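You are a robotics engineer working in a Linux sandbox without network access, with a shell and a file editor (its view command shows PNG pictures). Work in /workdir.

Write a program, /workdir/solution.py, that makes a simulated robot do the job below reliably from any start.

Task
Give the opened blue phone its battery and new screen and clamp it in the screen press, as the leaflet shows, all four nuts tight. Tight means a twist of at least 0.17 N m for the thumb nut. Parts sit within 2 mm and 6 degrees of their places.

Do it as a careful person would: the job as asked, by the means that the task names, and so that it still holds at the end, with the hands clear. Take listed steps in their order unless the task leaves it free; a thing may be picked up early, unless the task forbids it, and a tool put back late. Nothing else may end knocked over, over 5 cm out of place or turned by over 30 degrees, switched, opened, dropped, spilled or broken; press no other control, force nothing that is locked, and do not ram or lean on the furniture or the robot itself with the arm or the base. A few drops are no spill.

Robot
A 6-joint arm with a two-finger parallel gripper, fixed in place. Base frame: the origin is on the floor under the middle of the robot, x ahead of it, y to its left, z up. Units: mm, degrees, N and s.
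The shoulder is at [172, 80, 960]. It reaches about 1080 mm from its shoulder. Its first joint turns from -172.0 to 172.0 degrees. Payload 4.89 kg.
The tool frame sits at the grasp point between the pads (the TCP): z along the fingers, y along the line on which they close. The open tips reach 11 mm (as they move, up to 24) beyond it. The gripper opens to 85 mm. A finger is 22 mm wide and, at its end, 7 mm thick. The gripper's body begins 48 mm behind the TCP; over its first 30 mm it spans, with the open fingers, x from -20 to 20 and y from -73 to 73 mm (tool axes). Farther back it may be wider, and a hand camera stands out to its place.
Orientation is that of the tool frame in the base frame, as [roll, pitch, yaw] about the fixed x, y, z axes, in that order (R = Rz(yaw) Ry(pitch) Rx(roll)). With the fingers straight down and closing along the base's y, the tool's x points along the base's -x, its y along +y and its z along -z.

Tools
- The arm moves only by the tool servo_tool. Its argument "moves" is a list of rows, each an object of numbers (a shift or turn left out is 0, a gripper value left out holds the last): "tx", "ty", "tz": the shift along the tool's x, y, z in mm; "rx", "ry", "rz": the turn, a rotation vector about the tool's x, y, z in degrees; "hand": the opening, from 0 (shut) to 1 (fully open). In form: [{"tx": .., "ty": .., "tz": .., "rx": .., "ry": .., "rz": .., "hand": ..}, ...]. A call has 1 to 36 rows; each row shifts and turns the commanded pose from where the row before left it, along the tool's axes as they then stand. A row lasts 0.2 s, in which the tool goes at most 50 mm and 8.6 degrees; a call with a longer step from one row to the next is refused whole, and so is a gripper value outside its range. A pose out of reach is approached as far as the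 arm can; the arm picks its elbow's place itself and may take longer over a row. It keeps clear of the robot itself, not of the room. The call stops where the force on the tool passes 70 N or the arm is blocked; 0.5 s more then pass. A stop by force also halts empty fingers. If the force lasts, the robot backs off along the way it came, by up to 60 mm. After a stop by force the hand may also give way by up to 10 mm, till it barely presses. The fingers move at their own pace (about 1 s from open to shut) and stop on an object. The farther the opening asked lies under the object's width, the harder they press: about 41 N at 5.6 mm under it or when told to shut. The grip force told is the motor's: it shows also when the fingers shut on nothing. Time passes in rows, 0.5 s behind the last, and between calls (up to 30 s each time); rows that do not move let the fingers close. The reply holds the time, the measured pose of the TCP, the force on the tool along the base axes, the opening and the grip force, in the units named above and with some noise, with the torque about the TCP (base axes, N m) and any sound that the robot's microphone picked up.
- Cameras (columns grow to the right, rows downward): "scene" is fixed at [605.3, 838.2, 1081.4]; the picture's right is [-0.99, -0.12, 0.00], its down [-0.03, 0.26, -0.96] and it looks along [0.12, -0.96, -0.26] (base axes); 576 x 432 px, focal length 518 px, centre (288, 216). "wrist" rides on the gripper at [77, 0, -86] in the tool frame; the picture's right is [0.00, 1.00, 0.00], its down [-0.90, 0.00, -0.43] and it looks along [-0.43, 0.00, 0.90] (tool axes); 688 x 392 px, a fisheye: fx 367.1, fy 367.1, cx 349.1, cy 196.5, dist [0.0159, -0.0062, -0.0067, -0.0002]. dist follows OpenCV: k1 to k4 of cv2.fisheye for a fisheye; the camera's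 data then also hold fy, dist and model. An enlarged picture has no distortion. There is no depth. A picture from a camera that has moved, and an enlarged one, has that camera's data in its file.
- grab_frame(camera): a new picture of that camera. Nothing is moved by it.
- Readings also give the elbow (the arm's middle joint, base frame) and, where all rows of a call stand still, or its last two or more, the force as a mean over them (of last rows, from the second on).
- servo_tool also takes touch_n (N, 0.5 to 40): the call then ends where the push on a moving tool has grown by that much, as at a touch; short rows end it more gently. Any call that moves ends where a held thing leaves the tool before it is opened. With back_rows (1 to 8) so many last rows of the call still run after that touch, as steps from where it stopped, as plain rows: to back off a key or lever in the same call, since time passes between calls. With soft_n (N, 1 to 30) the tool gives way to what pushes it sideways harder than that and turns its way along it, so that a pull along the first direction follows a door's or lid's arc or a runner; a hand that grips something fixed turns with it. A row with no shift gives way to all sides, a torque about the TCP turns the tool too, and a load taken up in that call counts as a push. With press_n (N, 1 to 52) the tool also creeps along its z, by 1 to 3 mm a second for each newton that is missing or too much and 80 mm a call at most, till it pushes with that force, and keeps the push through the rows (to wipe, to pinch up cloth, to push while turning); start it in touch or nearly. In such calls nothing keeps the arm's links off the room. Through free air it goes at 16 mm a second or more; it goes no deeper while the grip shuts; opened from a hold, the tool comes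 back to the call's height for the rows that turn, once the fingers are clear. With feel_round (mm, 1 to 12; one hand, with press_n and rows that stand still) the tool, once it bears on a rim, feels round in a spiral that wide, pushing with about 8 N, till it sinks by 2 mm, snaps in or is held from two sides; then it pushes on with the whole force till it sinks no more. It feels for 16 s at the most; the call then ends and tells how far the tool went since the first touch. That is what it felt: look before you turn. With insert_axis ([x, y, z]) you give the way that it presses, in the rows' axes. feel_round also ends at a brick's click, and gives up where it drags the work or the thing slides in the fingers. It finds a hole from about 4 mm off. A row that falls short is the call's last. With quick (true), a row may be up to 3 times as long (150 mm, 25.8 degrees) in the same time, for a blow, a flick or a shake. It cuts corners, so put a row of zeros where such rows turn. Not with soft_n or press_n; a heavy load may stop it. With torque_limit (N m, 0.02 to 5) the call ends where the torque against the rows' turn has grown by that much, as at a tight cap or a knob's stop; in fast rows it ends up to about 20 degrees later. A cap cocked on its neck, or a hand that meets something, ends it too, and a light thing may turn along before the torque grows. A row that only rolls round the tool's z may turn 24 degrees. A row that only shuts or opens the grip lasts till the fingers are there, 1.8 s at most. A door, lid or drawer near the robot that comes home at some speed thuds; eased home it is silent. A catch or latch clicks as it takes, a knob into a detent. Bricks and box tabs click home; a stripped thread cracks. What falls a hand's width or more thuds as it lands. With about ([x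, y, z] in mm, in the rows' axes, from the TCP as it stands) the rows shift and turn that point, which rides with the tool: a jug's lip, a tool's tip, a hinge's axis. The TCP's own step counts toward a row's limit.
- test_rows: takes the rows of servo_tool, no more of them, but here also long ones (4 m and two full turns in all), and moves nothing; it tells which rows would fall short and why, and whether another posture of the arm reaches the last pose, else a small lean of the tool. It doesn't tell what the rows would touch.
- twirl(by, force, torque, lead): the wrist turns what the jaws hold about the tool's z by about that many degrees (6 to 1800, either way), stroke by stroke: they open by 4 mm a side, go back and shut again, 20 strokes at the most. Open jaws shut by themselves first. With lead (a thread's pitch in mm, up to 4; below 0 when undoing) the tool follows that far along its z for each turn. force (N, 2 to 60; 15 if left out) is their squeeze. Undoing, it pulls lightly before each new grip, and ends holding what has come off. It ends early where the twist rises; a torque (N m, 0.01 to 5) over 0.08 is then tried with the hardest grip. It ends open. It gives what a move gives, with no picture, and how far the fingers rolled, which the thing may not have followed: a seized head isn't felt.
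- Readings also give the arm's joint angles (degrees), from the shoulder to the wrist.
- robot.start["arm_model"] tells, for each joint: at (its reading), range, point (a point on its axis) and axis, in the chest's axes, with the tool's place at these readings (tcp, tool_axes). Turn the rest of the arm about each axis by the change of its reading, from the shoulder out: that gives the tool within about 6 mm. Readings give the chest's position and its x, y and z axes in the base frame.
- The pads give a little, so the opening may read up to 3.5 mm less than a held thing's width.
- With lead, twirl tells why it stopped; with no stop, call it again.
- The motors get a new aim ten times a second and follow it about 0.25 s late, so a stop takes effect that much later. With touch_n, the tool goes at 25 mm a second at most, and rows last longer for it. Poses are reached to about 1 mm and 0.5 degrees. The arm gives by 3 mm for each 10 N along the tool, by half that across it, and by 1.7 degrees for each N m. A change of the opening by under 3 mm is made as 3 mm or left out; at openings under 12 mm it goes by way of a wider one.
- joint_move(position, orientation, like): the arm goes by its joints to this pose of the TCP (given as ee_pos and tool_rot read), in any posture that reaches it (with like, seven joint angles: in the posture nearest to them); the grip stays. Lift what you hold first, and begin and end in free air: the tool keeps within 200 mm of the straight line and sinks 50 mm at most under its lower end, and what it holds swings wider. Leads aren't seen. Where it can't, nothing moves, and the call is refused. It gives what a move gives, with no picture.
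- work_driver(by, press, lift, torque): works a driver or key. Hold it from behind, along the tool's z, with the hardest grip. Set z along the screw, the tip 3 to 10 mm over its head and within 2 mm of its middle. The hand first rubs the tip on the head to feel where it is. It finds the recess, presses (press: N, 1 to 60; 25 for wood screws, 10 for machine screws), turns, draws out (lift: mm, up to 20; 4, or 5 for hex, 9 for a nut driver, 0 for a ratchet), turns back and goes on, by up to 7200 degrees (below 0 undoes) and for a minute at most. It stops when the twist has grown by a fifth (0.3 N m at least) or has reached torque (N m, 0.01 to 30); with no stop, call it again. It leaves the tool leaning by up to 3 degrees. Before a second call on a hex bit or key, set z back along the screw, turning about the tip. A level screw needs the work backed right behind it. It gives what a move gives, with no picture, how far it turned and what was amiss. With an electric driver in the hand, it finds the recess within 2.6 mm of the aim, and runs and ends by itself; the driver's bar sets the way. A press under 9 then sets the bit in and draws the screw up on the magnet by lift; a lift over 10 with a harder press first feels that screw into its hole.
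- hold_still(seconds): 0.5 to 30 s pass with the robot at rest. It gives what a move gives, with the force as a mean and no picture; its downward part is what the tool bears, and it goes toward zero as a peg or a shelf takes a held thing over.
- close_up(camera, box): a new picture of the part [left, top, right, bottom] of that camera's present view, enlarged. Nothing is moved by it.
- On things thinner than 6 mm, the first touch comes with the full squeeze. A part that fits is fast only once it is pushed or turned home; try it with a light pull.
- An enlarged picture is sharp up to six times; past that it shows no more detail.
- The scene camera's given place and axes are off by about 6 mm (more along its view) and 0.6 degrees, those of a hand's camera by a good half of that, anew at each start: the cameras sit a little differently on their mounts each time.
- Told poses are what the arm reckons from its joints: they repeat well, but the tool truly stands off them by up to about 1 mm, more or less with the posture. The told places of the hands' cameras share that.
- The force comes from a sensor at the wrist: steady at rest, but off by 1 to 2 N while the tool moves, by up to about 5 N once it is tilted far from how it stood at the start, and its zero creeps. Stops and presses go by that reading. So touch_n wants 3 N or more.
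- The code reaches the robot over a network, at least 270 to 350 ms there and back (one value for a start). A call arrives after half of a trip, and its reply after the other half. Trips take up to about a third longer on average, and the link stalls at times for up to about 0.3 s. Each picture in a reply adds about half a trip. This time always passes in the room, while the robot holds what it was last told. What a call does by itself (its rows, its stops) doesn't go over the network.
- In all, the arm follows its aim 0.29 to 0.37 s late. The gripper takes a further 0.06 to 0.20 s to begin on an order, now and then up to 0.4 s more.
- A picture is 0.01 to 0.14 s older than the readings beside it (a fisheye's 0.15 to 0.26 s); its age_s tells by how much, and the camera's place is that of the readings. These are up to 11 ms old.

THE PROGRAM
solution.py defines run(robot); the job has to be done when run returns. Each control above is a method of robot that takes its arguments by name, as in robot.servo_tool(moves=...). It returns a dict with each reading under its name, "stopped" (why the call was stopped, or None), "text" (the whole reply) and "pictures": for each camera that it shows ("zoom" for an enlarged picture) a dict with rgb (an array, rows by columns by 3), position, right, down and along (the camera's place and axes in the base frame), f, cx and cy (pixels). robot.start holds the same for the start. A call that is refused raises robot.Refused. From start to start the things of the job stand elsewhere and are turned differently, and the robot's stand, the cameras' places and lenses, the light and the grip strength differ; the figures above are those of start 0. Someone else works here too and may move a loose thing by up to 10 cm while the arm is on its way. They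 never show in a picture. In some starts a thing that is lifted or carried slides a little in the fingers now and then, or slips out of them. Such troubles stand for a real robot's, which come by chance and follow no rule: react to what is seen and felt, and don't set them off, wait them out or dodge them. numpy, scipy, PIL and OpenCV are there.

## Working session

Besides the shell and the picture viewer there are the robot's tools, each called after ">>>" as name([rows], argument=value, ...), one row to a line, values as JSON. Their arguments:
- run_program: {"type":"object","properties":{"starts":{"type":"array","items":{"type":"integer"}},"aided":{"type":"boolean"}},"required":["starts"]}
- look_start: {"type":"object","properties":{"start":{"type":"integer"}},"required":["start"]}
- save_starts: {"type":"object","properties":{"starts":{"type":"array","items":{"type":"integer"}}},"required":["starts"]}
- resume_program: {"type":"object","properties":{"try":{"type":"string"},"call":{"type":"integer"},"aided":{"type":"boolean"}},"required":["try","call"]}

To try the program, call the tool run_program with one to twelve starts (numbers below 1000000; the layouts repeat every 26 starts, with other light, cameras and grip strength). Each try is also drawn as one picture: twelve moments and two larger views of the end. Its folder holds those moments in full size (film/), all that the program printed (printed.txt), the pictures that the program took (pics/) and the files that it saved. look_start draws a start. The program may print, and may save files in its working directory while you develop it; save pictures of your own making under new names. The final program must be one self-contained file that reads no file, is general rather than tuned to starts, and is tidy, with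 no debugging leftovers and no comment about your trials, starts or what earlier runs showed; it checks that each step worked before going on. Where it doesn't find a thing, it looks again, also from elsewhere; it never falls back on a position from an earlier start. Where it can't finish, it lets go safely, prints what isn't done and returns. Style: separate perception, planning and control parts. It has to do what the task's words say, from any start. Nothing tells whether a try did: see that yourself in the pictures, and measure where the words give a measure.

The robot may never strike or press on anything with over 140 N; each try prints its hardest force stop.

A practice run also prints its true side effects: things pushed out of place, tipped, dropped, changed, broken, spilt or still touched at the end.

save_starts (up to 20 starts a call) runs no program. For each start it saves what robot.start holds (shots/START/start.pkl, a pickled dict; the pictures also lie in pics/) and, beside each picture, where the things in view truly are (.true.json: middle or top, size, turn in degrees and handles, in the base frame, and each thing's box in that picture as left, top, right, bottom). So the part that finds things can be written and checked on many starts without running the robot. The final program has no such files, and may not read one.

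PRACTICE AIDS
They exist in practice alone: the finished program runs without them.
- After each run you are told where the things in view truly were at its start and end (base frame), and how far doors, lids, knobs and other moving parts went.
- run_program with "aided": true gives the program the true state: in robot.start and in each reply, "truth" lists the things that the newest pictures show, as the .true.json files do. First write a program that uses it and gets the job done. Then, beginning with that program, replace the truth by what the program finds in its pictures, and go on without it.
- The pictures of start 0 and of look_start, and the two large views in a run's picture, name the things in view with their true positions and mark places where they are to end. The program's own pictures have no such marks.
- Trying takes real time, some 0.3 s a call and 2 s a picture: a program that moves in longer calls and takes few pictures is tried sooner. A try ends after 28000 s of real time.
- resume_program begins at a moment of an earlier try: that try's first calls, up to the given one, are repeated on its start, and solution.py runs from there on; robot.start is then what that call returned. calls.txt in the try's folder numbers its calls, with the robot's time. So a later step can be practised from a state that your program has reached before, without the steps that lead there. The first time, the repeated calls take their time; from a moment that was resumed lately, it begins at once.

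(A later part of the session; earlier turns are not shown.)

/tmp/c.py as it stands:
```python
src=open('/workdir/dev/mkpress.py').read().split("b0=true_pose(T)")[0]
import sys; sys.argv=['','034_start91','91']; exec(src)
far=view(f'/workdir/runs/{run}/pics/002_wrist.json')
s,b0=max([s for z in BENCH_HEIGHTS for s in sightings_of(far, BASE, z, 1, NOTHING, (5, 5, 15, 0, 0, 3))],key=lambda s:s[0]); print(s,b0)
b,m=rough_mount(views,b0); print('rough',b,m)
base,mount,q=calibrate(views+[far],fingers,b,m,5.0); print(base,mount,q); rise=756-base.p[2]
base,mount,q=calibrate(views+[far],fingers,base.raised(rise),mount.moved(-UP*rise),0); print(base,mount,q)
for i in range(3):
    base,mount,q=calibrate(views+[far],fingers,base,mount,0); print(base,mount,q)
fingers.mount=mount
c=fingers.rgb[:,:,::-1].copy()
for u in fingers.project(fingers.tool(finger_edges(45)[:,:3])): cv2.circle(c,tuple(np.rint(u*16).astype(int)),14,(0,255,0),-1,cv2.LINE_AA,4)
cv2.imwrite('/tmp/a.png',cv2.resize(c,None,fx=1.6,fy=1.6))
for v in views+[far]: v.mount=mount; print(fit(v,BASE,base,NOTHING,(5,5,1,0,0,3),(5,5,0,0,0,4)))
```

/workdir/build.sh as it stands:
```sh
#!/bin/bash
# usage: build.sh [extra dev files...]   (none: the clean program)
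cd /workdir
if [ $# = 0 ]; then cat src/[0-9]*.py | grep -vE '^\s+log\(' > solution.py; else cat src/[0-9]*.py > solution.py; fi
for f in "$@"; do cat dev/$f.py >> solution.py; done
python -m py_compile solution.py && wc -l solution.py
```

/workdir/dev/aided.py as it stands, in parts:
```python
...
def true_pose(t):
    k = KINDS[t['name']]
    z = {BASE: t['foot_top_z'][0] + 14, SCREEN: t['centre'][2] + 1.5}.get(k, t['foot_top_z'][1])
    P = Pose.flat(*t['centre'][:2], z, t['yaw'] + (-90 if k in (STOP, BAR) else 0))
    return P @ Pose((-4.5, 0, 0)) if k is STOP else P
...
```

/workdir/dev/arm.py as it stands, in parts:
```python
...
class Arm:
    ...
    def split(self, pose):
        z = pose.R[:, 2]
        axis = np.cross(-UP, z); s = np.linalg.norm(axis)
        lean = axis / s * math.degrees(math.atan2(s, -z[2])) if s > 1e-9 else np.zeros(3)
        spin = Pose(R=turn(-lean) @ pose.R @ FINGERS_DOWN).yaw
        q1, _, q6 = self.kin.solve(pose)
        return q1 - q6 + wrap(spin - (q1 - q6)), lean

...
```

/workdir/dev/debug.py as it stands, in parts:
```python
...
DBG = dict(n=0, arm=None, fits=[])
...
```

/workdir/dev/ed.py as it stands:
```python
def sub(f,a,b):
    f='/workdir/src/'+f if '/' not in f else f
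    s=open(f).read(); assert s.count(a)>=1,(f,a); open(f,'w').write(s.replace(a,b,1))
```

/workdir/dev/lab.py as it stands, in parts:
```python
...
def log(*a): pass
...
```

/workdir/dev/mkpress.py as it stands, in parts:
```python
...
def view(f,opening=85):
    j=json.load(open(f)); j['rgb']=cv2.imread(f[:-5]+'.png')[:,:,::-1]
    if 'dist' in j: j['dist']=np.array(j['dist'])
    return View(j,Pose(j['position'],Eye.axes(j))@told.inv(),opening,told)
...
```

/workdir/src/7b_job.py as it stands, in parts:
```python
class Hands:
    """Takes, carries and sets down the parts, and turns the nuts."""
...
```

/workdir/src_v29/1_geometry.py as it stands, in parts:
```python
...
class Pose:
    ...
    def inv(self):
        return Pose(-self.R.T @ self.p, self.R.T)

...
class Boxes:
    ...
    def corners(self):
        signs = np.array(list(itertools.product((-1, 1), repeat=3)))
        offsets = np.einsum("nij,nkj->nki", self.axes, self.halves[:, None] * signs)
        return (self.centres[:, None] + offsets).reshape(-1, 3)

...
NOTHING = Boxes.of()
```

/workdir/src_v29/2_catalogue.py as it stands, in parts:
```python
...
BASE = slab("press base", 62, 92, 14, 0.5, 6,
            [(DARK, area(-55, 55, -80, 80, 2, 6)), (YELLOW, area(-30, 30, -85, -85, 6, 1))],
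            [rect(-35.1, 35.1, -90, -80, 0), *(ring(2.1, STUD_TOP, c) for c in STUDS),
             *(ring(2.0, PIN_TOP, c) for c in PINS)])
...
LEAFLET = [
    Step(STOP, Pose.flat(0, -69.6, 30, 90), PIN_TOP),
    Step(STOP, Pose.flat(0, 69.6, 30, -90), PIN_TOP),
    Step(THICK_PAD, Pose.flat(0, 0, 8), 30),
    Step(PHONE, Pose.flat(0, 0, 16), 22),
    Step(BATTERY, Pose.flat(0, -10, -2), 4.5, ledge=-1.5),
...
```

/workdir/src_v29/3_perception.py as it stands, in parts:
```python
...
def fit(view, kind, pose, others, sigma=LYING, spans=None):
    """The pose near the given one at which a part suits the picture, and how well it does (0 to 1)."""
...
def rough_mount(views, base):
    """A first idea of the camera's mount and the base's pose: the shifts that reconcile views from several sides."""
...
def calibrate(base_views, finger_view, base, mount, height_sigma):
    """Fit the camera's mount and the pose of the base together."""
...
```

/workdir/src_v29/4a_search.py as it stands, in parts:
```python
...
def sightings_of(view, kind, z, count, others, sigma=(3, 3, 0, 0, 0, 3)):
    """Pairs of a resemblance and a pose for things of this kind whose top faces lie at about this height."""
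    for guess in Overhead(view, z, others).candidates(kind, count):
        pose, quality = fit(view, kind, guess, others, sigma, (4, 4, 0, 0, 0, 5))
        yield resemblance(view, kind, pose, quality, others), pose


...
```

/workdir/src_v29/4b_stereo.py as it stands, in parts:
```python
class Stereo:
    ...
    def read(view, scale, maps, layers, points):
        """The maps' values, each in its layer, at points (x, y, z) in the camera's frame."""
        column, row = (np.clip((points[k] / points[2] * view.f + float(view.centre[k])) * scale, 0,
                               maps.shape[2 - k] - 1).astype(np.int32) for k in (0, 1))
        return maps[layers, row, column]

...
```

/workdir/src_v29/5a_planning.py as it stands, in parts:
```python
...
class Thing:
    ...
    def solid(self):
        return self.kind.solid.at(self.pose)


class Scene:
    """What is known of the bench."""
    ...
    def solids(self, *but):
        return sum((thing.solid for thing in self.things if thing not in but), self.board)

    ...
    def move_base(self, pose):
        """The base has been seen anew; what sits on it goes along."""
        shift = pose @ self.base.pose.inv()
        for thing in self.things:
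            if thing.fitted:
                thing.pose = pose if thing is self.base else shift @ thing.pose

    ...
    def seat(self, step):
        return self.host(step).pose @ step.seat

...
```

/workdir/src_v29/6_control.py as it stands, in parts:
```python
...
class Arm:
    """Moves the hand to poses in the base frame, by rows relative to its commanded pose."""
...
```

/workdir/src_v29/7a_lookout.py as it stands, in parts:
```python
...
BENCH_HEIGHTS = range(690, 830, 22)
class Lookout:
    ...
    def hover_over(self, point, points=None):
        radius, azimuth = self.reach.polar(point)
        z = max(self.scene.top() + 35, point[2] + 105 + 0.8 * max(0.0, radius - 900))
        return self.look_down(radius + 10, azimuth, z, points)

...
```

View /tmp/a.png

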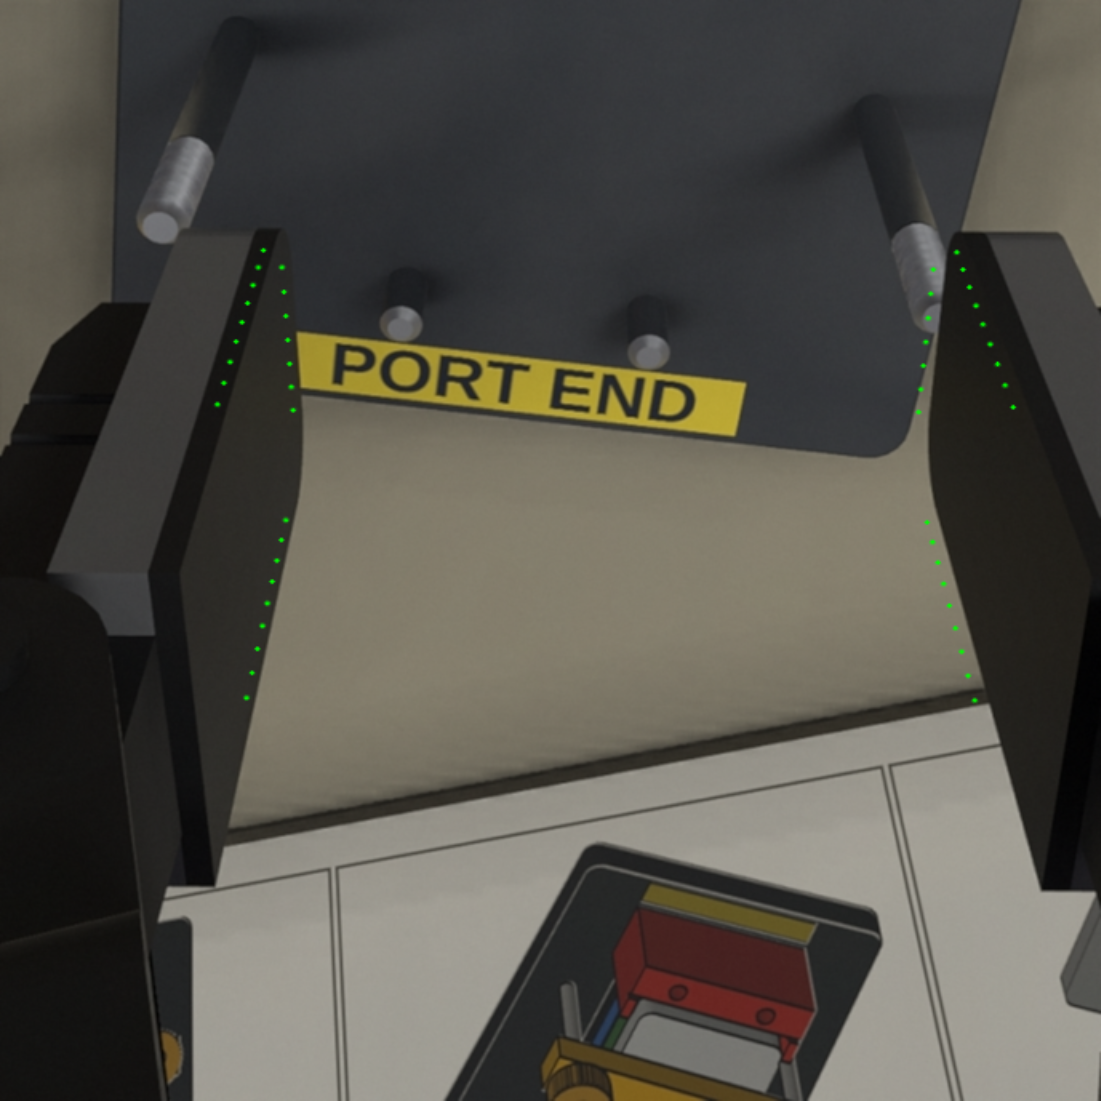

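```bash
cd /workdir && cat >> /tmp/c.py <<'E'
print()
sc=Scene(base)
for step in LEAFLET: sc.things.append(Thing(step.kind, sc.seat(step), True))
for n in (523,525,555,589,631,687,733,774,813,857,887):
    v=view(f'/workdir/runs/{run}/pics/{n}_zoom.json'); v.mount=mount
    p,q=fit(v,BASE,sc.base.pose,sc.solids(sc.base),(3,3,.2,0,0,1),(5,5,0,0,0,2)); sc.move_base(p)
    o=[]
    for k in (0,1,7,8,9):
        t=sc.things[1+k]; pp,qq=fit(v,t.kind,t.pose,sc.solids(t),(2,2,2,1,1,2),(2,2,2,0,0,0)); o.append(f'{t.kind.name[-4:]} {(t.pose.inv()@pp)} {qq:.2f}')
    print(n,p,round(q,2),*o,sep='\n    ')
E
python /tmp/c.py | tail -n +14
```

```text
523
    <808.59 -215.30 755.69 r 0.0 0.0 yaw 66.66>
    0.8
    stop <-0.31 -0.01 0.02 r -0.2 -0.0 yaw -0.18> 0.90
    stop <-0.35 0.44 -0.41 r 0.3 -0.3 yaw -0.37> 0.85
    late <0.14 0.58 1.08 r -0.1 -0.2 yaw -0.15> 0.88
     bar <0.33 0.24 -0.02 r -0.1 0.7 yaw 0.69> 0.94
     bar <0.51 -0.23 -0.61 r 0.1 0.6 yaw -0.31> 0.94
525
    <809.29 -215.30 755.77 r 0.0 0.0 yaw 66.58>
    0.97
    stop <-0.15 0.13 -0.09 r -0.1 -0.4 yaw -0.02> 0.90
    stop <-0.38 0.19 0.12 r -0.0 0.2 yaw -0.09> 0.92
    late <-0.31 1.04 0.86 r -0.4 0.0 yaw -0.06> 0.96
     bar <-0.02 -0.50 -0.33 r 0.1 -0.3 yaw 0.82> 0.97
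     bar <-0.12 0.38 0.06 r -0.1 -0.3 yaw -0.23> 0.96
555
    <809.14 -215.20 755.77 r 0.0 0.0 yaw 66.60>
    0.98
    stop <-0.18 0.05 -0.16 r -0.1 -0.4 yaw -0.05> 0.90
    stop <-0.35 0.25 0.11 r -0.0 -0.1 yaw -0.06> 0.93
    late <-0.12 1.00 0.69 r -0.4 -0.0 yaw -0.07> 0.96
     bar <0.08 -0.50 -0.55 r 0.1 -0.3 yaw 0.72> 0.97
     bar <0.05 -0.47 0.38 r -0.1 -0.3 yaw -0.26> 0.96
589
    <809.05 -215.22 755.87 r 0.0 0.0 yaw 66.57>
    0.98
    stop <-0.16 0.03 -0.10 r -0.1 -0.4 yaw -0.04> 0.90
    stop <-0.37 0.28 0.24 r -0.0 -0.1 yaw -0.15> 0.90
    late <-0.15 1.05 0.77 r -0.4 0.1 yaw -0.11> 0.96
     bar <0.19 -0.25 -0.33 r 0.1 -0.3 yaw 0.67> 0.97
     bar <0.27 -0.05 0.31 r -0.1 -0.3 yaw -0.21> 0.96
631
    <809.19 -215.30 755.94 r 0.0 0.0 yaw 66.56>
    0.97
    stop <-0.09 0.04 -0.03 r -0.1 -0.4 yaw -0.07> 0.90
    stop <-0.30 0.32 0.12 r -0.0 0.3 yaw -0.18> 0.91
    late <-0.15 0.97 0.72 r -0.4 0.0 yaw -0.14> 0.96
     bar <0.09 0.75 -0.63 r 0.0 -0.3 yaw 0.63> 0.97
     bar <0.81 -0.31 0.55 r -0.0 -0.4 yaw -0.12> 0.96
687
    <809.23 -215.03 755.97 r 0.0 0.0 yaw 66.56>
    0.98
    stop <-0.29 0.37 0.90 r -0.2 -0.2 yaw -0.89> 0.78
    stop <-0.45 0.44 0.28 r 0.0 -0.5 yaw 0.29> 0.85
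    late <-0.20 0.75 0.60 r -0.5 -0.1 yaw -0.45> 0.96
     bar <-0.06 -0.75 -0.55 r 0.0 -0.2 yaw 0.33> 0.97
     bar <0.78 -0.48 0.41 r -0.1 -0.3 yaw -0.03> 0.97
733
    <806.78 -215.67 755.86 r 0.0 0.0 yaw 66.10>
    0.93
    stop <1.12 2.31 -2.55 r 0.1 -0.0 yaw 0.35> 0.29
    stop <-0.80 1.24 5.21 r 0.3 -0.2 yaw 1.25> 0.73
    late <0.22 -0.14 0.44 r -0.4 -0.1 yaw -0.79> 0.95
     bar <-0.62 0.50 -0.58 r 0.0 -0.3 yaw 0.35> 0.97
     bar <0.40 -0.25 -0.27 r -0.1 -0.3 yaw -0.08> 0.96
774
    <802.08 -216.70 755.85 r 0.0 0.0 yaw 65.10>
    0.89
    stop <-2.00 -0.24 1.10 r 0.0 -0.0 yaw 0.02> 0.26
    stop <-0.46 1.42 3.35 r 0.2 -0.7 yaw 1.25> 0.65
    late <-0.94 -0.60 0.56 r -0.5 -0.2 yaw -1.31> 0.94
     bar <-0.79 0.50 -0.55 r 0.0 -0.2 yaw 0.03> 0.98
     bar <0.57 -0.82 0.05 r -0.0 -0.3 yaw -0.01> 0.97
813
    <799.55 -217.13 755.85 r 0.0 0.0 yaw 64.89>
    0.95
    stop <2.03 -0.51 -2.03 r -0.0 0.0 yaw -0.13> 0.51
    stop <-0.78 1.31 3.71 r 0.2 -1.3 yaw 0.96> 0.68
    late <-2.68 -0.33 1.85 r -0.1 -0.2 yaw -0.57> 0.54
     bar <-0.80 -0.50 -0.66 r 0.0 -0.3 yaw 0.01> 0.97
     bar <0.54 -0.15 0.01 r -0.1 -0.3 yaw 0.02> 0.97
857
    <797.47 -216.72 755.90 r 0.0 0.0 yaw 65.20>
    0.96
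    stop <0.29 -0.54 -1.75 r -0.1 -0.1 yaw -0.41> 0.47
    stop <-1.54 1.31 2.99 r 0.0 -0.4 yaw 0.77> 0.67
    late <-2.38 -1.24 0.51 r -0.4 0.1 yaw -2.54> 0.95
     bar <-0.78 -0.75 -0.59 r 0.0 -0.2 yaw 0.02> 0.98
     bar <0.43 0.20 0.26 r -0.1 -0.3 yaw -0.02> 0.97
887
    <797.01 -216.17 755.83 r 0.0 0.0 yaw 65.62>
    0.97
    stop <0.28 0.25 -1.54 r -0.1 -0.0 yaw -0.71> 0.46
    stop <-1.10 -0.79 -0.63 r -0.0 -0.1 yaw -0.03> 0.42
    late <-2.73 -1.07 1.17 r -0.6 0.1 yaw -2.93> 0.82
     bar <-0.75 -0.50 -0.13 r -0.0 -0.4 yaw -0.39> 0.97
     bar <0.15 0.26 0.36 r -0.1 -0.4 yaw -0.23> 0.97
```

```bash
cd /workdir && python - <<'E'
exec(open('dev/ed.py').read())
sub('dev/mkpress.py', """b0=true_pose(T)
base,mount,q=calibrate(views,fingers,*rough_mount(views,b0),5.0); rise=b0.p[2]-base.p[2]
base,mount,q=calibrate(views,fingers,""", """b0=true_pose(T); far=view(sorted(glob.glob(f'/workdir/runs/{run}/pics/*_wrist.json'))[1]); b1=max([s for z in BENCH_HEIGHTS for s in sightings_of(far, BASE, z, 1, NOTHING, (5, 5, 15, 0, 0, 3))],key=lambda s:s[0])[1]
base,mount,q=calibrate(views+[far],fingers,*rough_mount(views,b1),5.0); rise=b0.p[2]-base.p[2]
base,mount,q=calibrate(views+[far],fingers,""")
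E
sed -i 's/^src=open.*/src=open("\/workdir\/dev\/mkpress.py").read().split("b0=true_pose(T)")[0]/' /tmp/c.py
python dev/mkpress.py 034_start91 91 | head -1; cat > dev/watch.py <<'E'

def _watch(self, tag):
    sc = self.scene; v = self.lookout.hover_over(sc.base.pose.p, sc.base.solid.corners()); o = []
    p, q = fit(v, BASE, sc.base.pose, sc.solids(sc.base), (3, 3, .2, 0, 0, 1), (5, 5, 0, 0, 0, 2)); sc.move_base(p)
    for k in (0, 1, 7):
        t = sc.things[1 + k]; pp, qq = fit(v, t.kind, t.pose, sc.solids(t), (2, 2, 2, 1, 1, 2), (2, 2, 2, 0, 0, 0)); o.append(f'{t.kind.name[-4:]} {(t.pose.inv() @ pp).p} {(t.pose.inv() @ pp).yaw:.1f} {qq:.2f}')
    T = DBG.get('truth') or []
    log('WATCH', tag, p, *o, [(t['centre'][2], int(t['yaw'])) for t in sorted(T, key=lambda t: t['centre'][1]) if t['name'] == 'thumb nut'], [t['centre'][2] for t in T if t['name'] == 'end stop'])
_turn_nut = Hands.turn_nut
def _tn(self, nut, *a):
    if 'w' not in DBG:
        DBG['w'] = 1; _watch(self, 'first'); self.arm.robot.hold_still(seconds=20); _watch(self, 'still')
    DBG['w'] += 1
    if DBG['w'] > 18: raise SystemError('enough')
    r = _turn_nut(self, nut, *a); _watch(self, nut.pose.p[:2].round())
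    return r
Hands.turn_nut = _tn
_grip = Arm.grip
def _g(self, *a):
    f = self.force; p = self.pose; r = _grip(self, *a); log('   grip', f, self.force, self.opening, self.squeeze, (p.inv() @ self.pose)); return r
Arm.grip = _g
E
./build.sh debug press watch
```

```text
<808.00 -216.00 756.00 r 0.0 0.0 yaw 67.00> <808.77 -215.33 756.00 r 0.0 0.0 yaw 66.69> <72.12 -2.45 -86.08 r -20.1 -20.3 yaw 89.91> 0.7560416404515081
2415 solution.py
```

>>> resume_program(try="034_start91", call=630, aided=true)

```text
start 91: the program ran to its end; ended at 1716 s after 206 calls; force stops 0; side effects: none; picture: runs/036_start91/film.png
truly, at the start (base frame, mm): press base middle [808.0, -216.0, 775.0], turned 67.0 degrees; end stop middle [633.0, -201.0, 757.0], turned -35.0 degrees; end stop middle [631.0, -310.0, 757.0], turned -179.0 degrees; thick pad middle [831.0, -76.0, 746.0], turned -88.0 degrees; top pad middle [612.0, -95.0, 746.0], turned -91.0 degrees; opened phone middle [828.0, 10.0, 746.0], turned -93.0 degrees; flat battery middle [669.0, 136.0, 756.0], turned -95.0 degrees; new screen middle [661.0, 50.0, 755.0], turned -95.0 degrees; press plate middle [1017.0, 86.0, 746.0], turned 67.0 degrees; clamp bar middle [664.0, -463.0, 747.0], turned -79.0 degrees; clamp bar middle [876.0, -361.0, 747.0], turned -179.0 degrees; thumb nut middle [898.0, -489.0, 749.0], turned 112.0 degrees; thumb nut middle [780.0, -396.0, 749.0], turned 81.0 degrees; thumb nut middle [821.0, -531.0, 749.0], turned 151.0 degrees; thumb nut middle [602.0, -491.0, 749.0], turned -78.0 degrees; air nozzle middle [780.0, 400.0, 930.0], turned -90.0 degrees
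truly, at the end (base frame, mm): press base middle [803.0, -213.0, 775.0], turned 64.0 degrees; end stop middle [863.0, -242.0, 773.0], turned -116.0 degrees; end stop middle [744.0, -184.0, 780.0], turned 66.0 degrees; thick pad middle [803.0, -212.0, 760.0], turned -118.0 degrees; top pad middle [805.0, -214.0, 777.0], turned -117.0 degrees; opened phone middle [804.0, -212.0, 768.0], turned 64.0 degrees; press plate middle [803.0, -213.0, 785.0], turned 64.0 degrees; clamp bar middle [774.0, -199.0, 794.0], turned -115.0 degrees; clamp bar middle [831.0, -226.0, 794.0], turned 64.0 degrees; thumb nut middle [851.0, -186.0, 806.0], turned 46.0 degrees; thumb nut middle [812.0, -267.0, 806.0], turned 56.0 degrees; thumb nut middle [755.0, -239.0, 806.0], turned 16.0 degrees; thumb nut middle [794.0, -158.0, 806.0], turned -52.0 degrees; leaflet middle [1075.0, -212.0, 875.0], turned -91.0 degrees; parts board middle [664.0, 88.0, 748.0], turned -95.0 degrees
CRASH ed, twist, min(wanted, np.median(twists)))
                               ~~~~~~~~~~~~~^^^^^^^^^^^^^^^^^^^^^^^^^^^^^^^^^^^^^^^^^^^^^^^^^^^^
  File "solution.py", line 2408, in _tn
    if DBG['w'] > 18: raise SystemError('enough')
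                      ^^^^^^^^^^^^^^^^^^^^^^^^^^^
SystemError: enough
```

```bash
cd /workdir; ls -la --time-style=full-iso runs/036_start91/{start.pkl,log.txt,v001.pkl} runs/035* solution.py | head; cut -c1-250 runs/036_start91/log.txt | grep -v " see "
```

```text
-rw-r--r-- 1 agent agent   11238 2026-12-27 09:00:13.690895740 +0000 runs/036_start91/log.txt
-rw-r--r-- 1 agent agent 1424107 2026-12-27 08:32:24.344431672 +0000 runs/036_start91/start.pkl
-rw-r--r-- 1 agent agent  107971 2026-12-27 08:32:35.451542086 +0000 runs/036_start91/v001.pkl
-rw-r--r-- 1 agent agent  126448 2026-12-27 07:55:42.498297870 +0000 solution.py
[1351s]   ! 2.04 times; it has an f, cx and cy of its own
[1355s] WATCH first <809.43 -214.91 755.86 r 0.0 0.0 yaw 66.60> stop [-0.8   0.1   0.75] -0.8 0.75 stop [-0.36  0.74  0.69] 0.8 0.83 late [0.24 0.39 0.62] -0.4 0.96 [(806.0, 76), (806.0, -19), (806.0, -2), (806.0, -59)] [772.0, 772.0]
[1379s] WATCH still <809.32 -214.95 755.84 r 0.0 0.0 yaw 66.55> stop [-1.55  0.44  2.01] -1.0 0.70 stop [-1.58 -0.42  3.29] 0.9 0.62 late [-0.05  0.16  0.5 ] -0.6 0.95 [(806.0, 78), (806.0, -30), (806.0, 13), (806.0, -69)] [774.0, 781.0]
[1387s]    grip [-1.1  0.4  0.6] [0.1 0.7 2.5] 23.0 30.3 <-0.00 0.00 0.10 r 0.0 0.1 yaw -0.00>
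[1389s]   turn 18.0 0.17 [ 0.8 -2.1  0.3]
[1390s]   turn 5.0 -0.02 [-1.3  3.3  6.7]
[1391s]   turn 5.0 0.19 [-2.8  0.3  4.7]
[1393s]   turn 4.0 -0.02 [-2.9  3.3  4.3]
[1395s]   turn 4.0 0.21 [-0.6  1.9 -1.1]
[1395s] turned 36.0 0.21 29.9
[1401s] WATCH [ 798. -161.] <808.46 -213.78 755.72 r 0.0 0.0 yaw 67.11> stop [-1.37  0.61  1.67] -0.9 0.72 stop [-1.4   0.44  3.44] 1.2 0.58 late [-0.09  0.03  0.45] -0.7 0.95 [(806.0, 79), (806.0, -20), (806.0, 19), (806.0, -68)] [773.0, 781.0]
[1410s]    grip [-1.1  0.1  0.3] [-1.4  0.5  0.3] 23.0 29.9 <-0.05 0.09 -0.20 r -0.0 0.0 yaw -0.50>
[1411s]   turn 18.0 0.02 [-0.4 -0.2  0.4]
[1412s]   turn 17.5 0.03 [ 1.3 -2.6  0.3]
[1412s] turned 35.5 0.03 29.4
[1417s] WATCH [ 820. -268.] <808.57 -213.84 755.73 r 0.0 0.0 yaw 67.07> stop [-1.58  0.65  0.68] -0.6 0.71 stop [-1.79  0.22  3.86] 1.4 0.52 late [-0.18  0.38  0.53] -0.8 0.96 [(806.0, 44), (806.0, -35), (806.0, 28), (806.0, -67)] [772.0, 781.0]
[1425s]    grip [-1.4  0.5  0.1] [-5.3  1.7  6.4] 24.1 29.6 <0.09 0.05 0.70 r -0.1 0.7 yaw -0.10>
[1426s]   turn 18.0 -0.02 [-3.  -0.2  3. ]
[1428s]   turn 18.0 0.06 [-5.4  1.9 12.2]
[1428s] turned 36.0 0.06 29.8
[1433s] WATCH [ 762. -243.] <806.51 -213.88 755.68 r 0.0 0.0 yaw 65.99> stop [-1.13  0.6   0.45] -0.5 0.75 stop [-1.4  -1.03  1.06] 0.4 0.55 late [-0.3   0.45  0.61] -0.7 0.95 [(806.0, 45), (806.0, -39), (806.0, 34), (806.0, -66)] [772.0, 780.0]
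[1442s]    grip [-0.3  0.1  0.6] [-0.4  0.   0.3] 24.1 29.8 <-0.04 -0.28 -0.10 r 0.1 -0.5 yaw -0.00>
[1443s]   turn 18.0 0.01 [-0.7  0.1  0. ]
[1444s]   turn 18.0 0.03 [-0.1  0.4  0.3]
[1444s] turned 36.0 0.03 29.8
[1449s] WATCH [ 854. -186.] <806.38 -214.02 755.71 r 0.0 0.0 yaw 66.00> stop [-1.61  0.89  2.28] -0.9 0.71 stop [-1.61 -0.63  3.12] 0.6 0.54 late [-0.41  0.4   0.57] -0.8 0.96 [(806.0, 50), (806.0, -35), (806.0, 16), (806.0, -69)] [774.0, 780.0]
[1460s]    grip [-1.1  0.5  0.7] [ 3.  -0.3 -0.6] 24.1 30.0 <-0.04 -0.28 -0.00 r -0.0 -0.0 yaw 0.10>
[1461s]   turn 4.0 -0.07 [-1.4 -0.5  1. ]
[1462s]   turn 4.0 -0.02 [-5.4  1.8 12.5]
[1464s]   turn 4.0 -0.02 [2.6 0.7 0.1]
[1465s]   turn 4.0 0.12 [-4.6  2.2  9.6]
[1466s]   turn 4.0 0.12 [ 3.   0.3 -0.9]
[1467s]   turn 4.0 0.02 [-1.4  1.  -0.2]
[1469s]   turn 4.0 0.07 [-1.2  1.6  2.2]
[1470s]   turn 4.0 0.08 [-2.4  3.8  6.3]
[1471s]   turn 4.0 0.06 [ 2.2  0.1 -7.7]
[1471s] turned 36.0 0.12 29.4
[1477s] WATCH [ 795. -160.] <806.40 -213.12 755.75 r 0.0 0.0 yaw 65.79> stop [ 2.41 -1.5  -2.18] -0.8 0.29 stop [-1.68 -1.21  0.48] 0.4 0.45 late [-0.64  0.28  0.56] -0.8 0.96 [(806.0, 50), (806.0, -25), (806.0, 27), (806.0, -93)] [777.0, 779.0]
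[1485s]    grip [-0.8  0.5  0.4] [-0.8  0.6  0.6] 23.8 29.6 <-0.22 -0.02 -0.20 r -0.0 0.5 yaw 0.00>
[1487s]   turn 16.67 0.03 [-0.7 -0.3  0.6]
[1488s]   turn 16.67 0.07 [-2.   0.3  1.4]
[1488s] turned 33.33 0.07 29.8
[1493s] WATCH [ 817. -267.] <806.47 -212.80 755.81 r 0.0 0.0 yaw 65.80> stop [ 1.9  -1.44 -1.17] 0.5 0.29 stop [-2.35 -0.47  0.25] -1.4 0.40 late [-0.67  0.06  0.57] -0.8 0.96 [(806.0, 36), (806.0, -36), (806.0, 28), (806.0, -101)] [777.0, 779.0]
[1501s]    grip [-0.5  0.2  0.4] [-6.6  2.8 15.3] 23.0 30.1 <0.22 0.01 0.80 r -0.0 0.2 yaw -0.50>
[1503s]   turn 14.17 0.08 [ 1.3 -1.7 -4.1]
[1504s]   turn 12.5 -0.04 [-0.1 -2.1 -4.5]
[1505s]   turn 12.5 0.17 [-0.4 -1.8 -6.4]
[1505s] turned 39.17 0.17 29.6
[1511s] WATCH [ 759. -241.] <803.82 -213.16 755.85 r 0.0 0.0 yaw 64.53> stop [ 1.46  2.17 -2.02] 0.1 0.29 stop [-1.73 -1.08  0.73] 0.1 0.51 late [-0.37 -0.    0.71] -0.6 0.95 [(806.0, 42), (806.0, -41), (806.0, 44), (806.0, -97)] [777.0, 780.0]
[1519s]    grip [-1.1  0.1 -0.1] [-2.4  1.9  0.5] 23.8 29.7 <-0.02 0.36 -0.10 r -0.1 0.0 yaw -0.00>
[1521s]   turn 16.67 0.04 [-0.5 -0.2  0.2]
[1522s]   turn 15.83 0.03 [-0.6 -0.8  0.6]
[1523s]   turn 15.83 0.04 [-1.4 -1.2  1.2]
[1523s] turned 48.33 0.04 29.6
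[1528s] WATCH [ 852. -186.] <804.05 -213.39 755.80 r 0.0 0.0 yaw 64.50> stop [ 0.99 -1.63 -1.92] -0.8 0.29 stop [-2.12 -1.16  0.85] -0.8 0.38 late [-0.68  0.02  0.67] -0.5 0.95 [(806.0, 42), (806.0, -40), (806.0, 0), (806.0, -82)] [776.0, 779.0]
[1539s]    grip [-1.1  0.   0.3] [-0.7  0.4  0.2] 23.8 29.8 <-0.08 0.44 -0.00 r -0.1 -0.0 yaw -0.20>
[1540s]   turn 9.17 -0.05 [ 0.2 -1.1  0. ]
[1541s]   turn 9.17 0.01 [ 0.3 -0.7  0. ]
[1543s]   turn 9.17 0.0 [ 2.4 -2.1 -7.1]
[1544s]   turn 9.17 0.19 [ 3.6  0.5 -5.9]
[1544s] turned 36.67 0.19 29.6
[1550s] WATCH [ 794. -159.] <804.09 -212.47 755.77 r 0.0 0.0 yaw 64.48> stop [-1.97  0.69  2.51] -0.7 0.66 stop [-2.04 -1.05  3.36] 1.1 0.64 late [-0.56  0.15  0.71] -0.4 0.96 [(806.0, 46), (806.0, -18), (806.0, 7), (806.0, -105)] [774.0, 780.0]
[1558s]    grip [-0.8 -0.3  0.4] [-0.3 -0.8  0.5] 23.0 29.4 <0.05 -0.09 -0.00 r 0.0 0.0 yaw 0.00>
[1559s]   turn 13.33 0.02 [-0.7 -0.6  0.5]
[1560s]   turn 13.33 0.03 [-1.2  1.3  1.3]
[1562s]   turn 13.33 0.04 [ 1.  -0.6  0. ]
[1563s]   turn 13.33 -0.11 [-1.4 -2.2  4. ]
[1563s] turned 53.33 0.04 29.8
[1568s] WATCH [ 814. -267.] <803.70 -212.31 755.81 r 0.0 0.0 yaw 64.49> stop [-1.95  0.64  1.08] -0.4 0.68 stop [-2.93 -1.29  0.74] 1.3 0.60 late [-0.34 -0.3   0.56] -0.5 0.96 [(806.0, 30), (806.0, -32), (806.0, 23), (806.0, -75)] [773.0, 779.0]
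[1576s]    grip [-0.7  0.1  0. ] [-0.8 -0.2  0.7] 23.8 29.9 <0.19 -0.12 -0.00 r -0.1 -0.1 yaw -0.60>
[1578s]   turn 5.0 0.25 [-0.9 -0.7  0.2]
[1578s] turned 5.0 0.25 29.8
[1583s] WATCH [ 755. -239.] <803.66 -211.96 755.71 r 0.0 0.0 yaw 64.29> stop [-2.07  0.65  1.93] -0.4 0.65 stop [-2.16 -0.53  1.19] -1.3 0.39 late [-0.52 -0.43  0.48] -0.5 0.94 [(806.0, 34), (806.0, -38), (806.0, 24), (806.0, -81)] [774.0, 779.0]
[1592s]    grip [-0.9  0.3  0.2] [-0.1 -0.8  2.3] 23.0 30.0 <-0.04 -0.28 -0.30 r 0.1 -0.5 yaw -0.10>
[1593s]   turn 15.83 0.32 [-1.1 -0.5  0.8]
[1593s] turned 15.83 0.32 29.6
[1598s] WATCH [ 852. -185.] <804.14 -212.47 755.66 r 0.0 0.0 yaw 64.25> stop [-1.85  0.6   1.97] -0.3 0.65 stop [-1.82 -1.1   0.8 ] 0.1 0.39 late [-0.53  0.08  0.73] -0.5 0.95 [(806.0, 34), (806.0, -38), (806.0, 11), (806.0, -81)] [774.0, 779.0]
[1609s]    grip [-0.8  0.5  0.2] [-1.1  0.7  1.2] 24.1 29.5 <-0.06 0.08 -0.20 r -0.1 0.0 yaw -0.00>
[1611s]   turn 4.0 0.16 [-0.9 -0.2  0.2]
[1612s]   turn 4.0 0.1 [-0.6 -0.3  0.3]
[1613s]   turn 4.0 0.16 [-0.6 -0.1  0.2]
[1614s]   turn 4.0 0.3 [-0.6  0.1 -0.3]
[1614s] turned 16.0 0.3 30.0
[1620s] WATCH [ 795. -158.] <803.45 -211.99 755.63 r 0.0 0.0 yaw 64.31> stop [-2.08  0.66  1.93] -0.4 0.67 stop [-2.74 -1.22  0.56] 1.5 0.53 late [-0.51 -0.36  0.49] -0.6 0.95 [(806.0, 34), (806.0, -38), (806.0, 11), (806.0, -81)] [774.0, 779.0]
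[1628s]    grip [-1.3  0.4  0.1] [-0.6 -1.4  0.3] 24.1 29.5 <0.07 -0.31 0.10 r 0.6 0.0 yaw 0.00>
[1629s]   turn 15.83 0.11 [ 1.2 -3.3  0.2]
[1631s]   turn 10.0 0.14 [ 0.6 -3.3  0.1]
[1632s]   turn 7.5 0.07 [ 0.3 -3.  -0.3]
[1633s]   turn 7.5 0.16 [-1.8 -3.3 -0.3]
[1634s]   turn 5.83 0.08 [ 0.9 -2.3  0.1]
[1636s]   turn 5.83 0.26 [ 0.1 -3.6  0.2]
[1636s] turned 52.5 0.26 30.0
[1640s] WATCH [ 813. -266.] <803.52 -211.71 755.77 r 0.0 0.0 yaw 64.27> stop [-2.19  0.74  2.02] -0.5 0.65 stop [-2.05 -1.22  0.43] 1.3 0.46 late [-0.57 -0.32  0.68] -0.6 0.95 [(806.0, 3), (806.0, -29), (806.0, 25), (806.0, -74)] [774.0, 779.0]
[1649s]    grip [-1.5  0.3  0. ] [ 0.3 -2.5  1.2] 24.1 29.3 <-0.01 -1.17 -0.50 r 0.1 -0.1 yaw -0.10>
[1650s]   turn 4.0 0.07 [-0.5 -2.3  1.8]
[1651s]   turn 4.0 0.12 [ 1.3 -1.7  0.2]
[1652s]   turn 4.0 0.25 [ 0.4 -3.4 -0.1]
[1652s] turned 12.0 0.25 29.7
[1658s] WATCH [ 755. -238.] <803.70 -212.09 755.78 r 0.0 0.0 yaw 64.22> stop [-1.88  0.68  1.97] -0.5 0.66 stop [-2.32 -0.58  0.81] -1.6 0.40 late [-0.58  0.1   0.83] -0.5 0.95 [(806.0, 19), (806.0, -24), (806.0, 50), (806.0, -62)] [774.0, 779.0]
[1666s]    grip [-1.   0.2  0.4] [-1.   0.   0.9] 23.0 30.1 <0.12 -0.16 -0.10 r 0.0 0.0 yaw 0.00>
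[1667s]   turn 4.0 0.08 [-1.7 -0.2  1.9]
[1669s]   turn 4.0 0.04 [-2.2  0.   1.6]
[1670s]   turn 4.0 0.07 [-1.1  0.6  0.2]
[1671s]   turn 4.0 -0.01 [-0.3  0.1  0.3]
[1672s]   turn 4.0 0.08 [-1.  -0.1  0. ]
[1674s]   turn 4.0 0.06 [-1.5  1.2  0.3]
[1675s]   turn 4.0 0.1 [-1.2  0.  -0.1]
[1676s]   turn 4.0 0.11 [-1.5 -0.7 -0.2]
[1677s]   turn 4.0 0.13 [-1.8 -0.3  0.8]
[1677s] turned 36.0 0.13 29.8
[1682s] WATCH [ 852. -185.] <804.06 -211.99 755.72 r 0.0 0.0 yaw 64.23> stop [-1.86  0.73  1.83] -0.6 0.66 stop [-2.25 -0.85  1.17] -1.1 0.41 late [-0.6   0.15  0.71] -0.5 0.96 [(806.0, 51), (806.0, -2), (806.0, 19), (806.0, -40)] [773.0, 779.0]
[1693s]    grip [-1.4  0.4  0.6] [-2.3  1.5  0.5] 23.0 30.0 <0.13 0.48 -0.10 r -0.1 0.0 yaw 0.00>
[1694s]   turn 4.0 0.17 [-1.2  0.2  0.4]
[1696s]   turn 4.0 0.2 [-0.8  0.   0.3]
[1697s]   turn 4.0 0.12 [-0.4 -0.7  0.4]
[1698s]   turn 4.0 0.17 [-1.1  0.2  0.8]
[1699s]   turn 4.0 0.16 [-0.6 -0.6  0.1]
[1701s]   turn 4.0 0.15 [-0.5 -0.2  0.4]
[1702s]   turn 4.0 0.17 [-1.3  0.1  0.6]
[1703s]   turn 4.0 0.03 [-0.2  0.2 -0.1]
[1704s]   turn 4.0 0.04 [-0.2 -2.8  1.1]
[1704s] turned 36.0 0.2 30.3
[1710s] WATCH [ 795. -158.] <803.92 -212.18 755.55 r 0.0 0.0 yaw 64.23> stop [-1.59  0.71  1.93] -0.6 0.67 stop [-2.07 -1.13  0.88] -0.2 0.41 late [-0.6   0.16  0.63] -0.5 0.96 [(806.0, 56), (806.0, 16), (806.0, 46), (806.0, -52)] [773.0, 780.0]
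Traceback (most recent call last):
  File "solution.py", line 2337, in run
    try: _run(robot); DBG['arm'] and log('END real', time.time() - t0, 'cpu', time.process_time(), 'at', time.strftime('%H:%M:%S'))
         ~~~~^^^^^^^
  File "solution.py", line 2302, in run
    Job(robot).run()
    ~~~~~~~~~~~~~~^^
  File "solution.py", line 2290, in run
    twist = self.work()
  File "solution.py", line 2259, in work
    return min(self.hands.tighten())
               ~~~~~~~~~~~~~~~~~~^^
  File "solution.py", line 2091, in tighten
    twists, angles = np.array([self.turn_nut(nut, wanted, twist, min(wanted, np.median(twists)))
                               ~~~~~~~~~~~~~^^^^^^^^^^^^^^^^^^^^^^^^^^^^^^^^^^^^^^^^^^^^^^^^^^^^
  File "solution.py", line 2408, in _tn
    if DBG['w'] > 18: raise SystemError('enough')
                      ^^^^^^^^^^^^^^^^^^^^^^^^^^^
SystemError: enoughls: cannot access 'runs/035*': No such file or directory
```

```bash
cd /workdir && python - <<'E'
import glob,re,numpy as np
for d in sorted(glob.glob('runs/02[0-8]_start*')):
    try: L=open(d+'/log.txt').read().split('\n')
    except: continue
    laps=[];cur=[];turns=[];sq=0
    for l in L:
        m=re.search(r'\]   turn ([\d.]+) ([-\d.]+) \[(.*)\]',l)
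        if m: cur.append((float(m[1]),float(m[2]),*map(float,m[3].split())))
        m=re.search(r'\] turned ([\d.]+) ([-\d.]+) ([\d.]+)',l)
        if m: turns.append(np.array(cur)); cur=[]; sq=float(m[3])
    if not turns or not len(turns[0]): continue
    print(d[5:],'sq',sq,'laps',len(turns)//4,'max|fz| per lap',[round(max(np.abs(t[:,4]-0).max() for t in turns[k:k+4])) for k in range(0,len(turns),4)])
E
grep -E "turn" runs/028_start56/log.txt | awk '/turned/{print " => " $3,$4; next} {printf "%s:%s ", $3,$4}' | head -44
```

```text
024_start32 sq 32.4 laps 8 max|fz| per lap [2, 1, 2, 1, 2, 2, 5, 2]
024_start33 sq 35.0 laps 6 max|fz| per lap [0, 1, 2, 1, 1, 2]
024_start34 sq 23.2 laps 13 max|fz| per lap [2, 1, 1, 1, 1, 1, 1, 1, 2, 3, 1, 1, 2]
024_start37 sq 44.4 laps 5 max|fz| per lap [1, 2, 2, 2, 2]
024_start40 sq 30.8 laps 4 max|fz| per lap [1, 1, 1, 1]
024_start43 sq 33.9 laps 7 max|fz| per lap [0, 2, 3, 1, 1, 1, 1]
024_start47 sq 31.6 laps 18 max|fz| per lap [2, 1, 1, 1, 1, 1, 2, 2, 2, 1, 1, 1, 1, 1, 0, 0, 1, 1]
024_start48 sq 31.1 laps 7 max|fz| per lap [1, 1, 1, 2, 1, 1, 1]
028_start52 sq 32.2 laps 6 max|fz| per lap [2, 4, 2, 3, 3, 3]
028_start53 sq 38.3 laps 5 max|fz| per lap [2, 1, 1, 1, 1]
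028_start54 sq 33.1 laps 7 max|fz| per lap [2, 1, 4, 1, 2, 1, 1]
028_start55 sq 23.6 laps 10 max|fz| per lap [1, 1, 0, 1, 1, 1, 1, 2, 1, 2]
028_start56 sq 21.2 laps 19 max|fz| per lap [1, 1, 2, 2, 2, 2, 2, 4, 2, 2, 2, 3, 2, 2, 2, 2, 3, 2, 2]
028_start57 sq 30.2 laps 5 max|fz| per lap [1, 0, 2, 2, 2]
028_start58 sq 44.5 laps 5 max|fz| per lap [2, 4, 2, 2, 2]
028_start59 sq 33.8 laps 5 max|fz| per lap [1, 2, 2, 2, 2]
028_start60 sq 32.9 laps 5 max|fz| per lap [1, 3, 1, 1, 1]
028_start61 sq 30.0 laps 5 max|fz| per lap [1, 1, 1, 1, 2]
028_start62 sq 37.4 laps 5 max|fz| per lap [1, 1, 1, 2, 2]
028_start63 sq 44.0 laps 5 max|fz| per lap [1, 1, 1, 1, 2]
18.0:0.03 16.67:0.03  => 34.67 0.03
18.0:0.03 16.67:0.06  => 34.67 0.06
18.0:0.02 17.5:0.03  => 35.5 0.03
18.0:0.02 17.5:0.03  => 35.5 0.03
16.67:0.06 14.17:0.08 12.5:0.12  => 43.33 0.12
14.17:0.08 12.5:0.07 12.5:0.09  => 39.17 0.09
16.67:0.06 14.17:0.06 14.17:0.11  => 45.0 0.11
16.67:0.0 16.67:0.06  => 33.33 0.06
9.17:0.04 9.17:0.15 6.67:0.15 6.67:0.22 4.0:0.19  => 35.67 0.22
11.67:0.11 10.0:0.15 6.67:0.11 6.67:0.15  => 35.0 0.15
10.0:0.07 10.0:0.13 8.33:0.19 4.0:0.17 4.0:0.22  => 36.33 0.22
14.17:0.16 5.83:0.16 5.83:0.16 5.83:0.16 5.83:0.15  => 37.5 0.16
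4.0:0.21 4.0:0.2 4.0:0.15 4.0:0.12 4.0:0.1 4.0:0.06 4.0:-0.01 4.0:0.13 4.0:0.18  => 36.0 0.21
6.67:0.2 4.0:0.16 4.0:0.16 4.0:0.11 4.0:0.08 4.0:0.06 4.0:0.13 4.0:0.22  => 34.67 0.22
4.0:0.15 4.0:0.21 4.0:0.17 4.0:0.17 4.0:0.1 4.0:0.08 4.0:0.04 4.0:0.07 4.0:0.18  => 36.0 0.21
5.83:0.16 5.83:0.11 5.83:0.07 5.83:0.01 5.83:0.17 5.0:0.2  => 34.17 0.2
4.0:0.16 4.0:0.24  => 8.0 0.24
4.0:0.19 4.0:0.21 4.0:0.14 4.0:0.13 4.0:0.08 4.0:0.07 4.0:0.04 4.0:0.09 4.0:0.16  => 36.0 0.21
4.0:0.1 4.0:0.21 4.0:0.18 4.0:0.15 4.0:0.13 4.0:0.07 4.0:0.05 4.0:0.01 4.0:0.15  => 36.0 0.21
4.0:0.18 4.0:0.15 4.0:0.14 4.0:0.11 4.0:0.07 4.0:0.02 4.0:0.08 4.0:0.19 4.0:0.17 4.0:0.16  => 40.0 0.19
4.0:0.12 4.0:0.21 4.0:0.16 4.0:0.16 4.0:0.12 4.0:0.1 4.0:0.03 4.0:0.07 4.0:0.15  => 36.0 0.21
4.0:0.12 4.0:0.24  => 8.0 0.24
4.0:0.07 4.0:0.2 4.0:0.2 4.0:0.14 4.0:0.12 4.0:0.12 4.0:0.07 4.0:-0.01 4.0:0.12  => 36.0 0.2
4.0:0.24  => 4.0 0.24
4.0:0.11 4.0:0.2 4.0:0.18 4.0:0.13 4.0:0.12 4.0:0.11 4.0:0.03 4.0:-0.01 4.0:0.11 4.0:0.24  => 40.0 0.24
4.0:0.14 4.0:0.23  => 8.0 0.23
4.0:0.06 4.0:0.14 4.0:0.22 4.0:0.18 4.0:0.13 4.0:0.13 4.0:0.1 4.0:0.04 4.0:0.09  => 36.0 0.22
4.0:0.24  => 4.0 0.24
4.0:0.04 4.0:0.17 4.0:0.2 4.0:0.16 4.0:0.16 4.0:0.09 4.0:0.05 4.0:0.02 4.0:0.1  => 36.0 0.2
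4.0:0.13 4.0:0.22 4.0:0.18 4.0:0.17 4.0:0.15 4.0:0.09 4.0:0.08 4.0:0.03 4.0:0.14  => 36.0 0.22
4.0:-0.02 4.0:0.11 4.0:0.21 4.0:0.17 4.0:0.12 4.0:0.11 4.0:0.05 4.0:0.08 4.0:0.07 4.0:0.16  => 40.0 0.21
4.0:0.21 4.0:0.21 4.0:0.14 4.0:0.14 4.0:0.11 4.0:0.06 4.0:0.03 4.0:0.13 4.0:0.2  => 36.0 0.21
4.0:0.04 4.0:0.15 4.0:0.21  => 12.0 0.21
4.0:0.08 4.0:0.18 4.0:0.15 4.0:0.15 4.0:0.11 4.0:0.09 4.0:0.04 4.0:-0.02 4.0:0.1  => 36.0 0.18
4.0:0.05 4.0:0.1 4.0:0.22  => 12.0 0.22
4.0:0.18 4.0:0.23  => 8.0 0.23
4.0:0.0 4.0:0.11 4.0:0.23  => 12.0 0.23
4.0:0.06 4.0:0.16 4.0:0.24  => 12.0 0.24
4.0:0.06 4.0:0.1 4.0:0.21  => 12.0 0.21
4.0:0.19 4.0:0.24  => 8.0 0.24
4.0:0.0 4.0:0.1 4.0:0.22  => 12.0 0.22
4.0:0.05 4.0:0.12 4.0:0.18 4.0:0.18 4.0:0.15 4.0:0.1 4.0:0.08 4.0:0.06 4.0:0.07  => 36.0 0.18
4.0:0.03 4.0:0.08 4.0:0.18 4.0:0.2 4.0:0.13 4.0:0.15 4.0:0.1 4.0:0.05 4.0:-0.01  => 36.0 0.2
4.0:0.15 4.0:0.23  => 8.0 0.23
```

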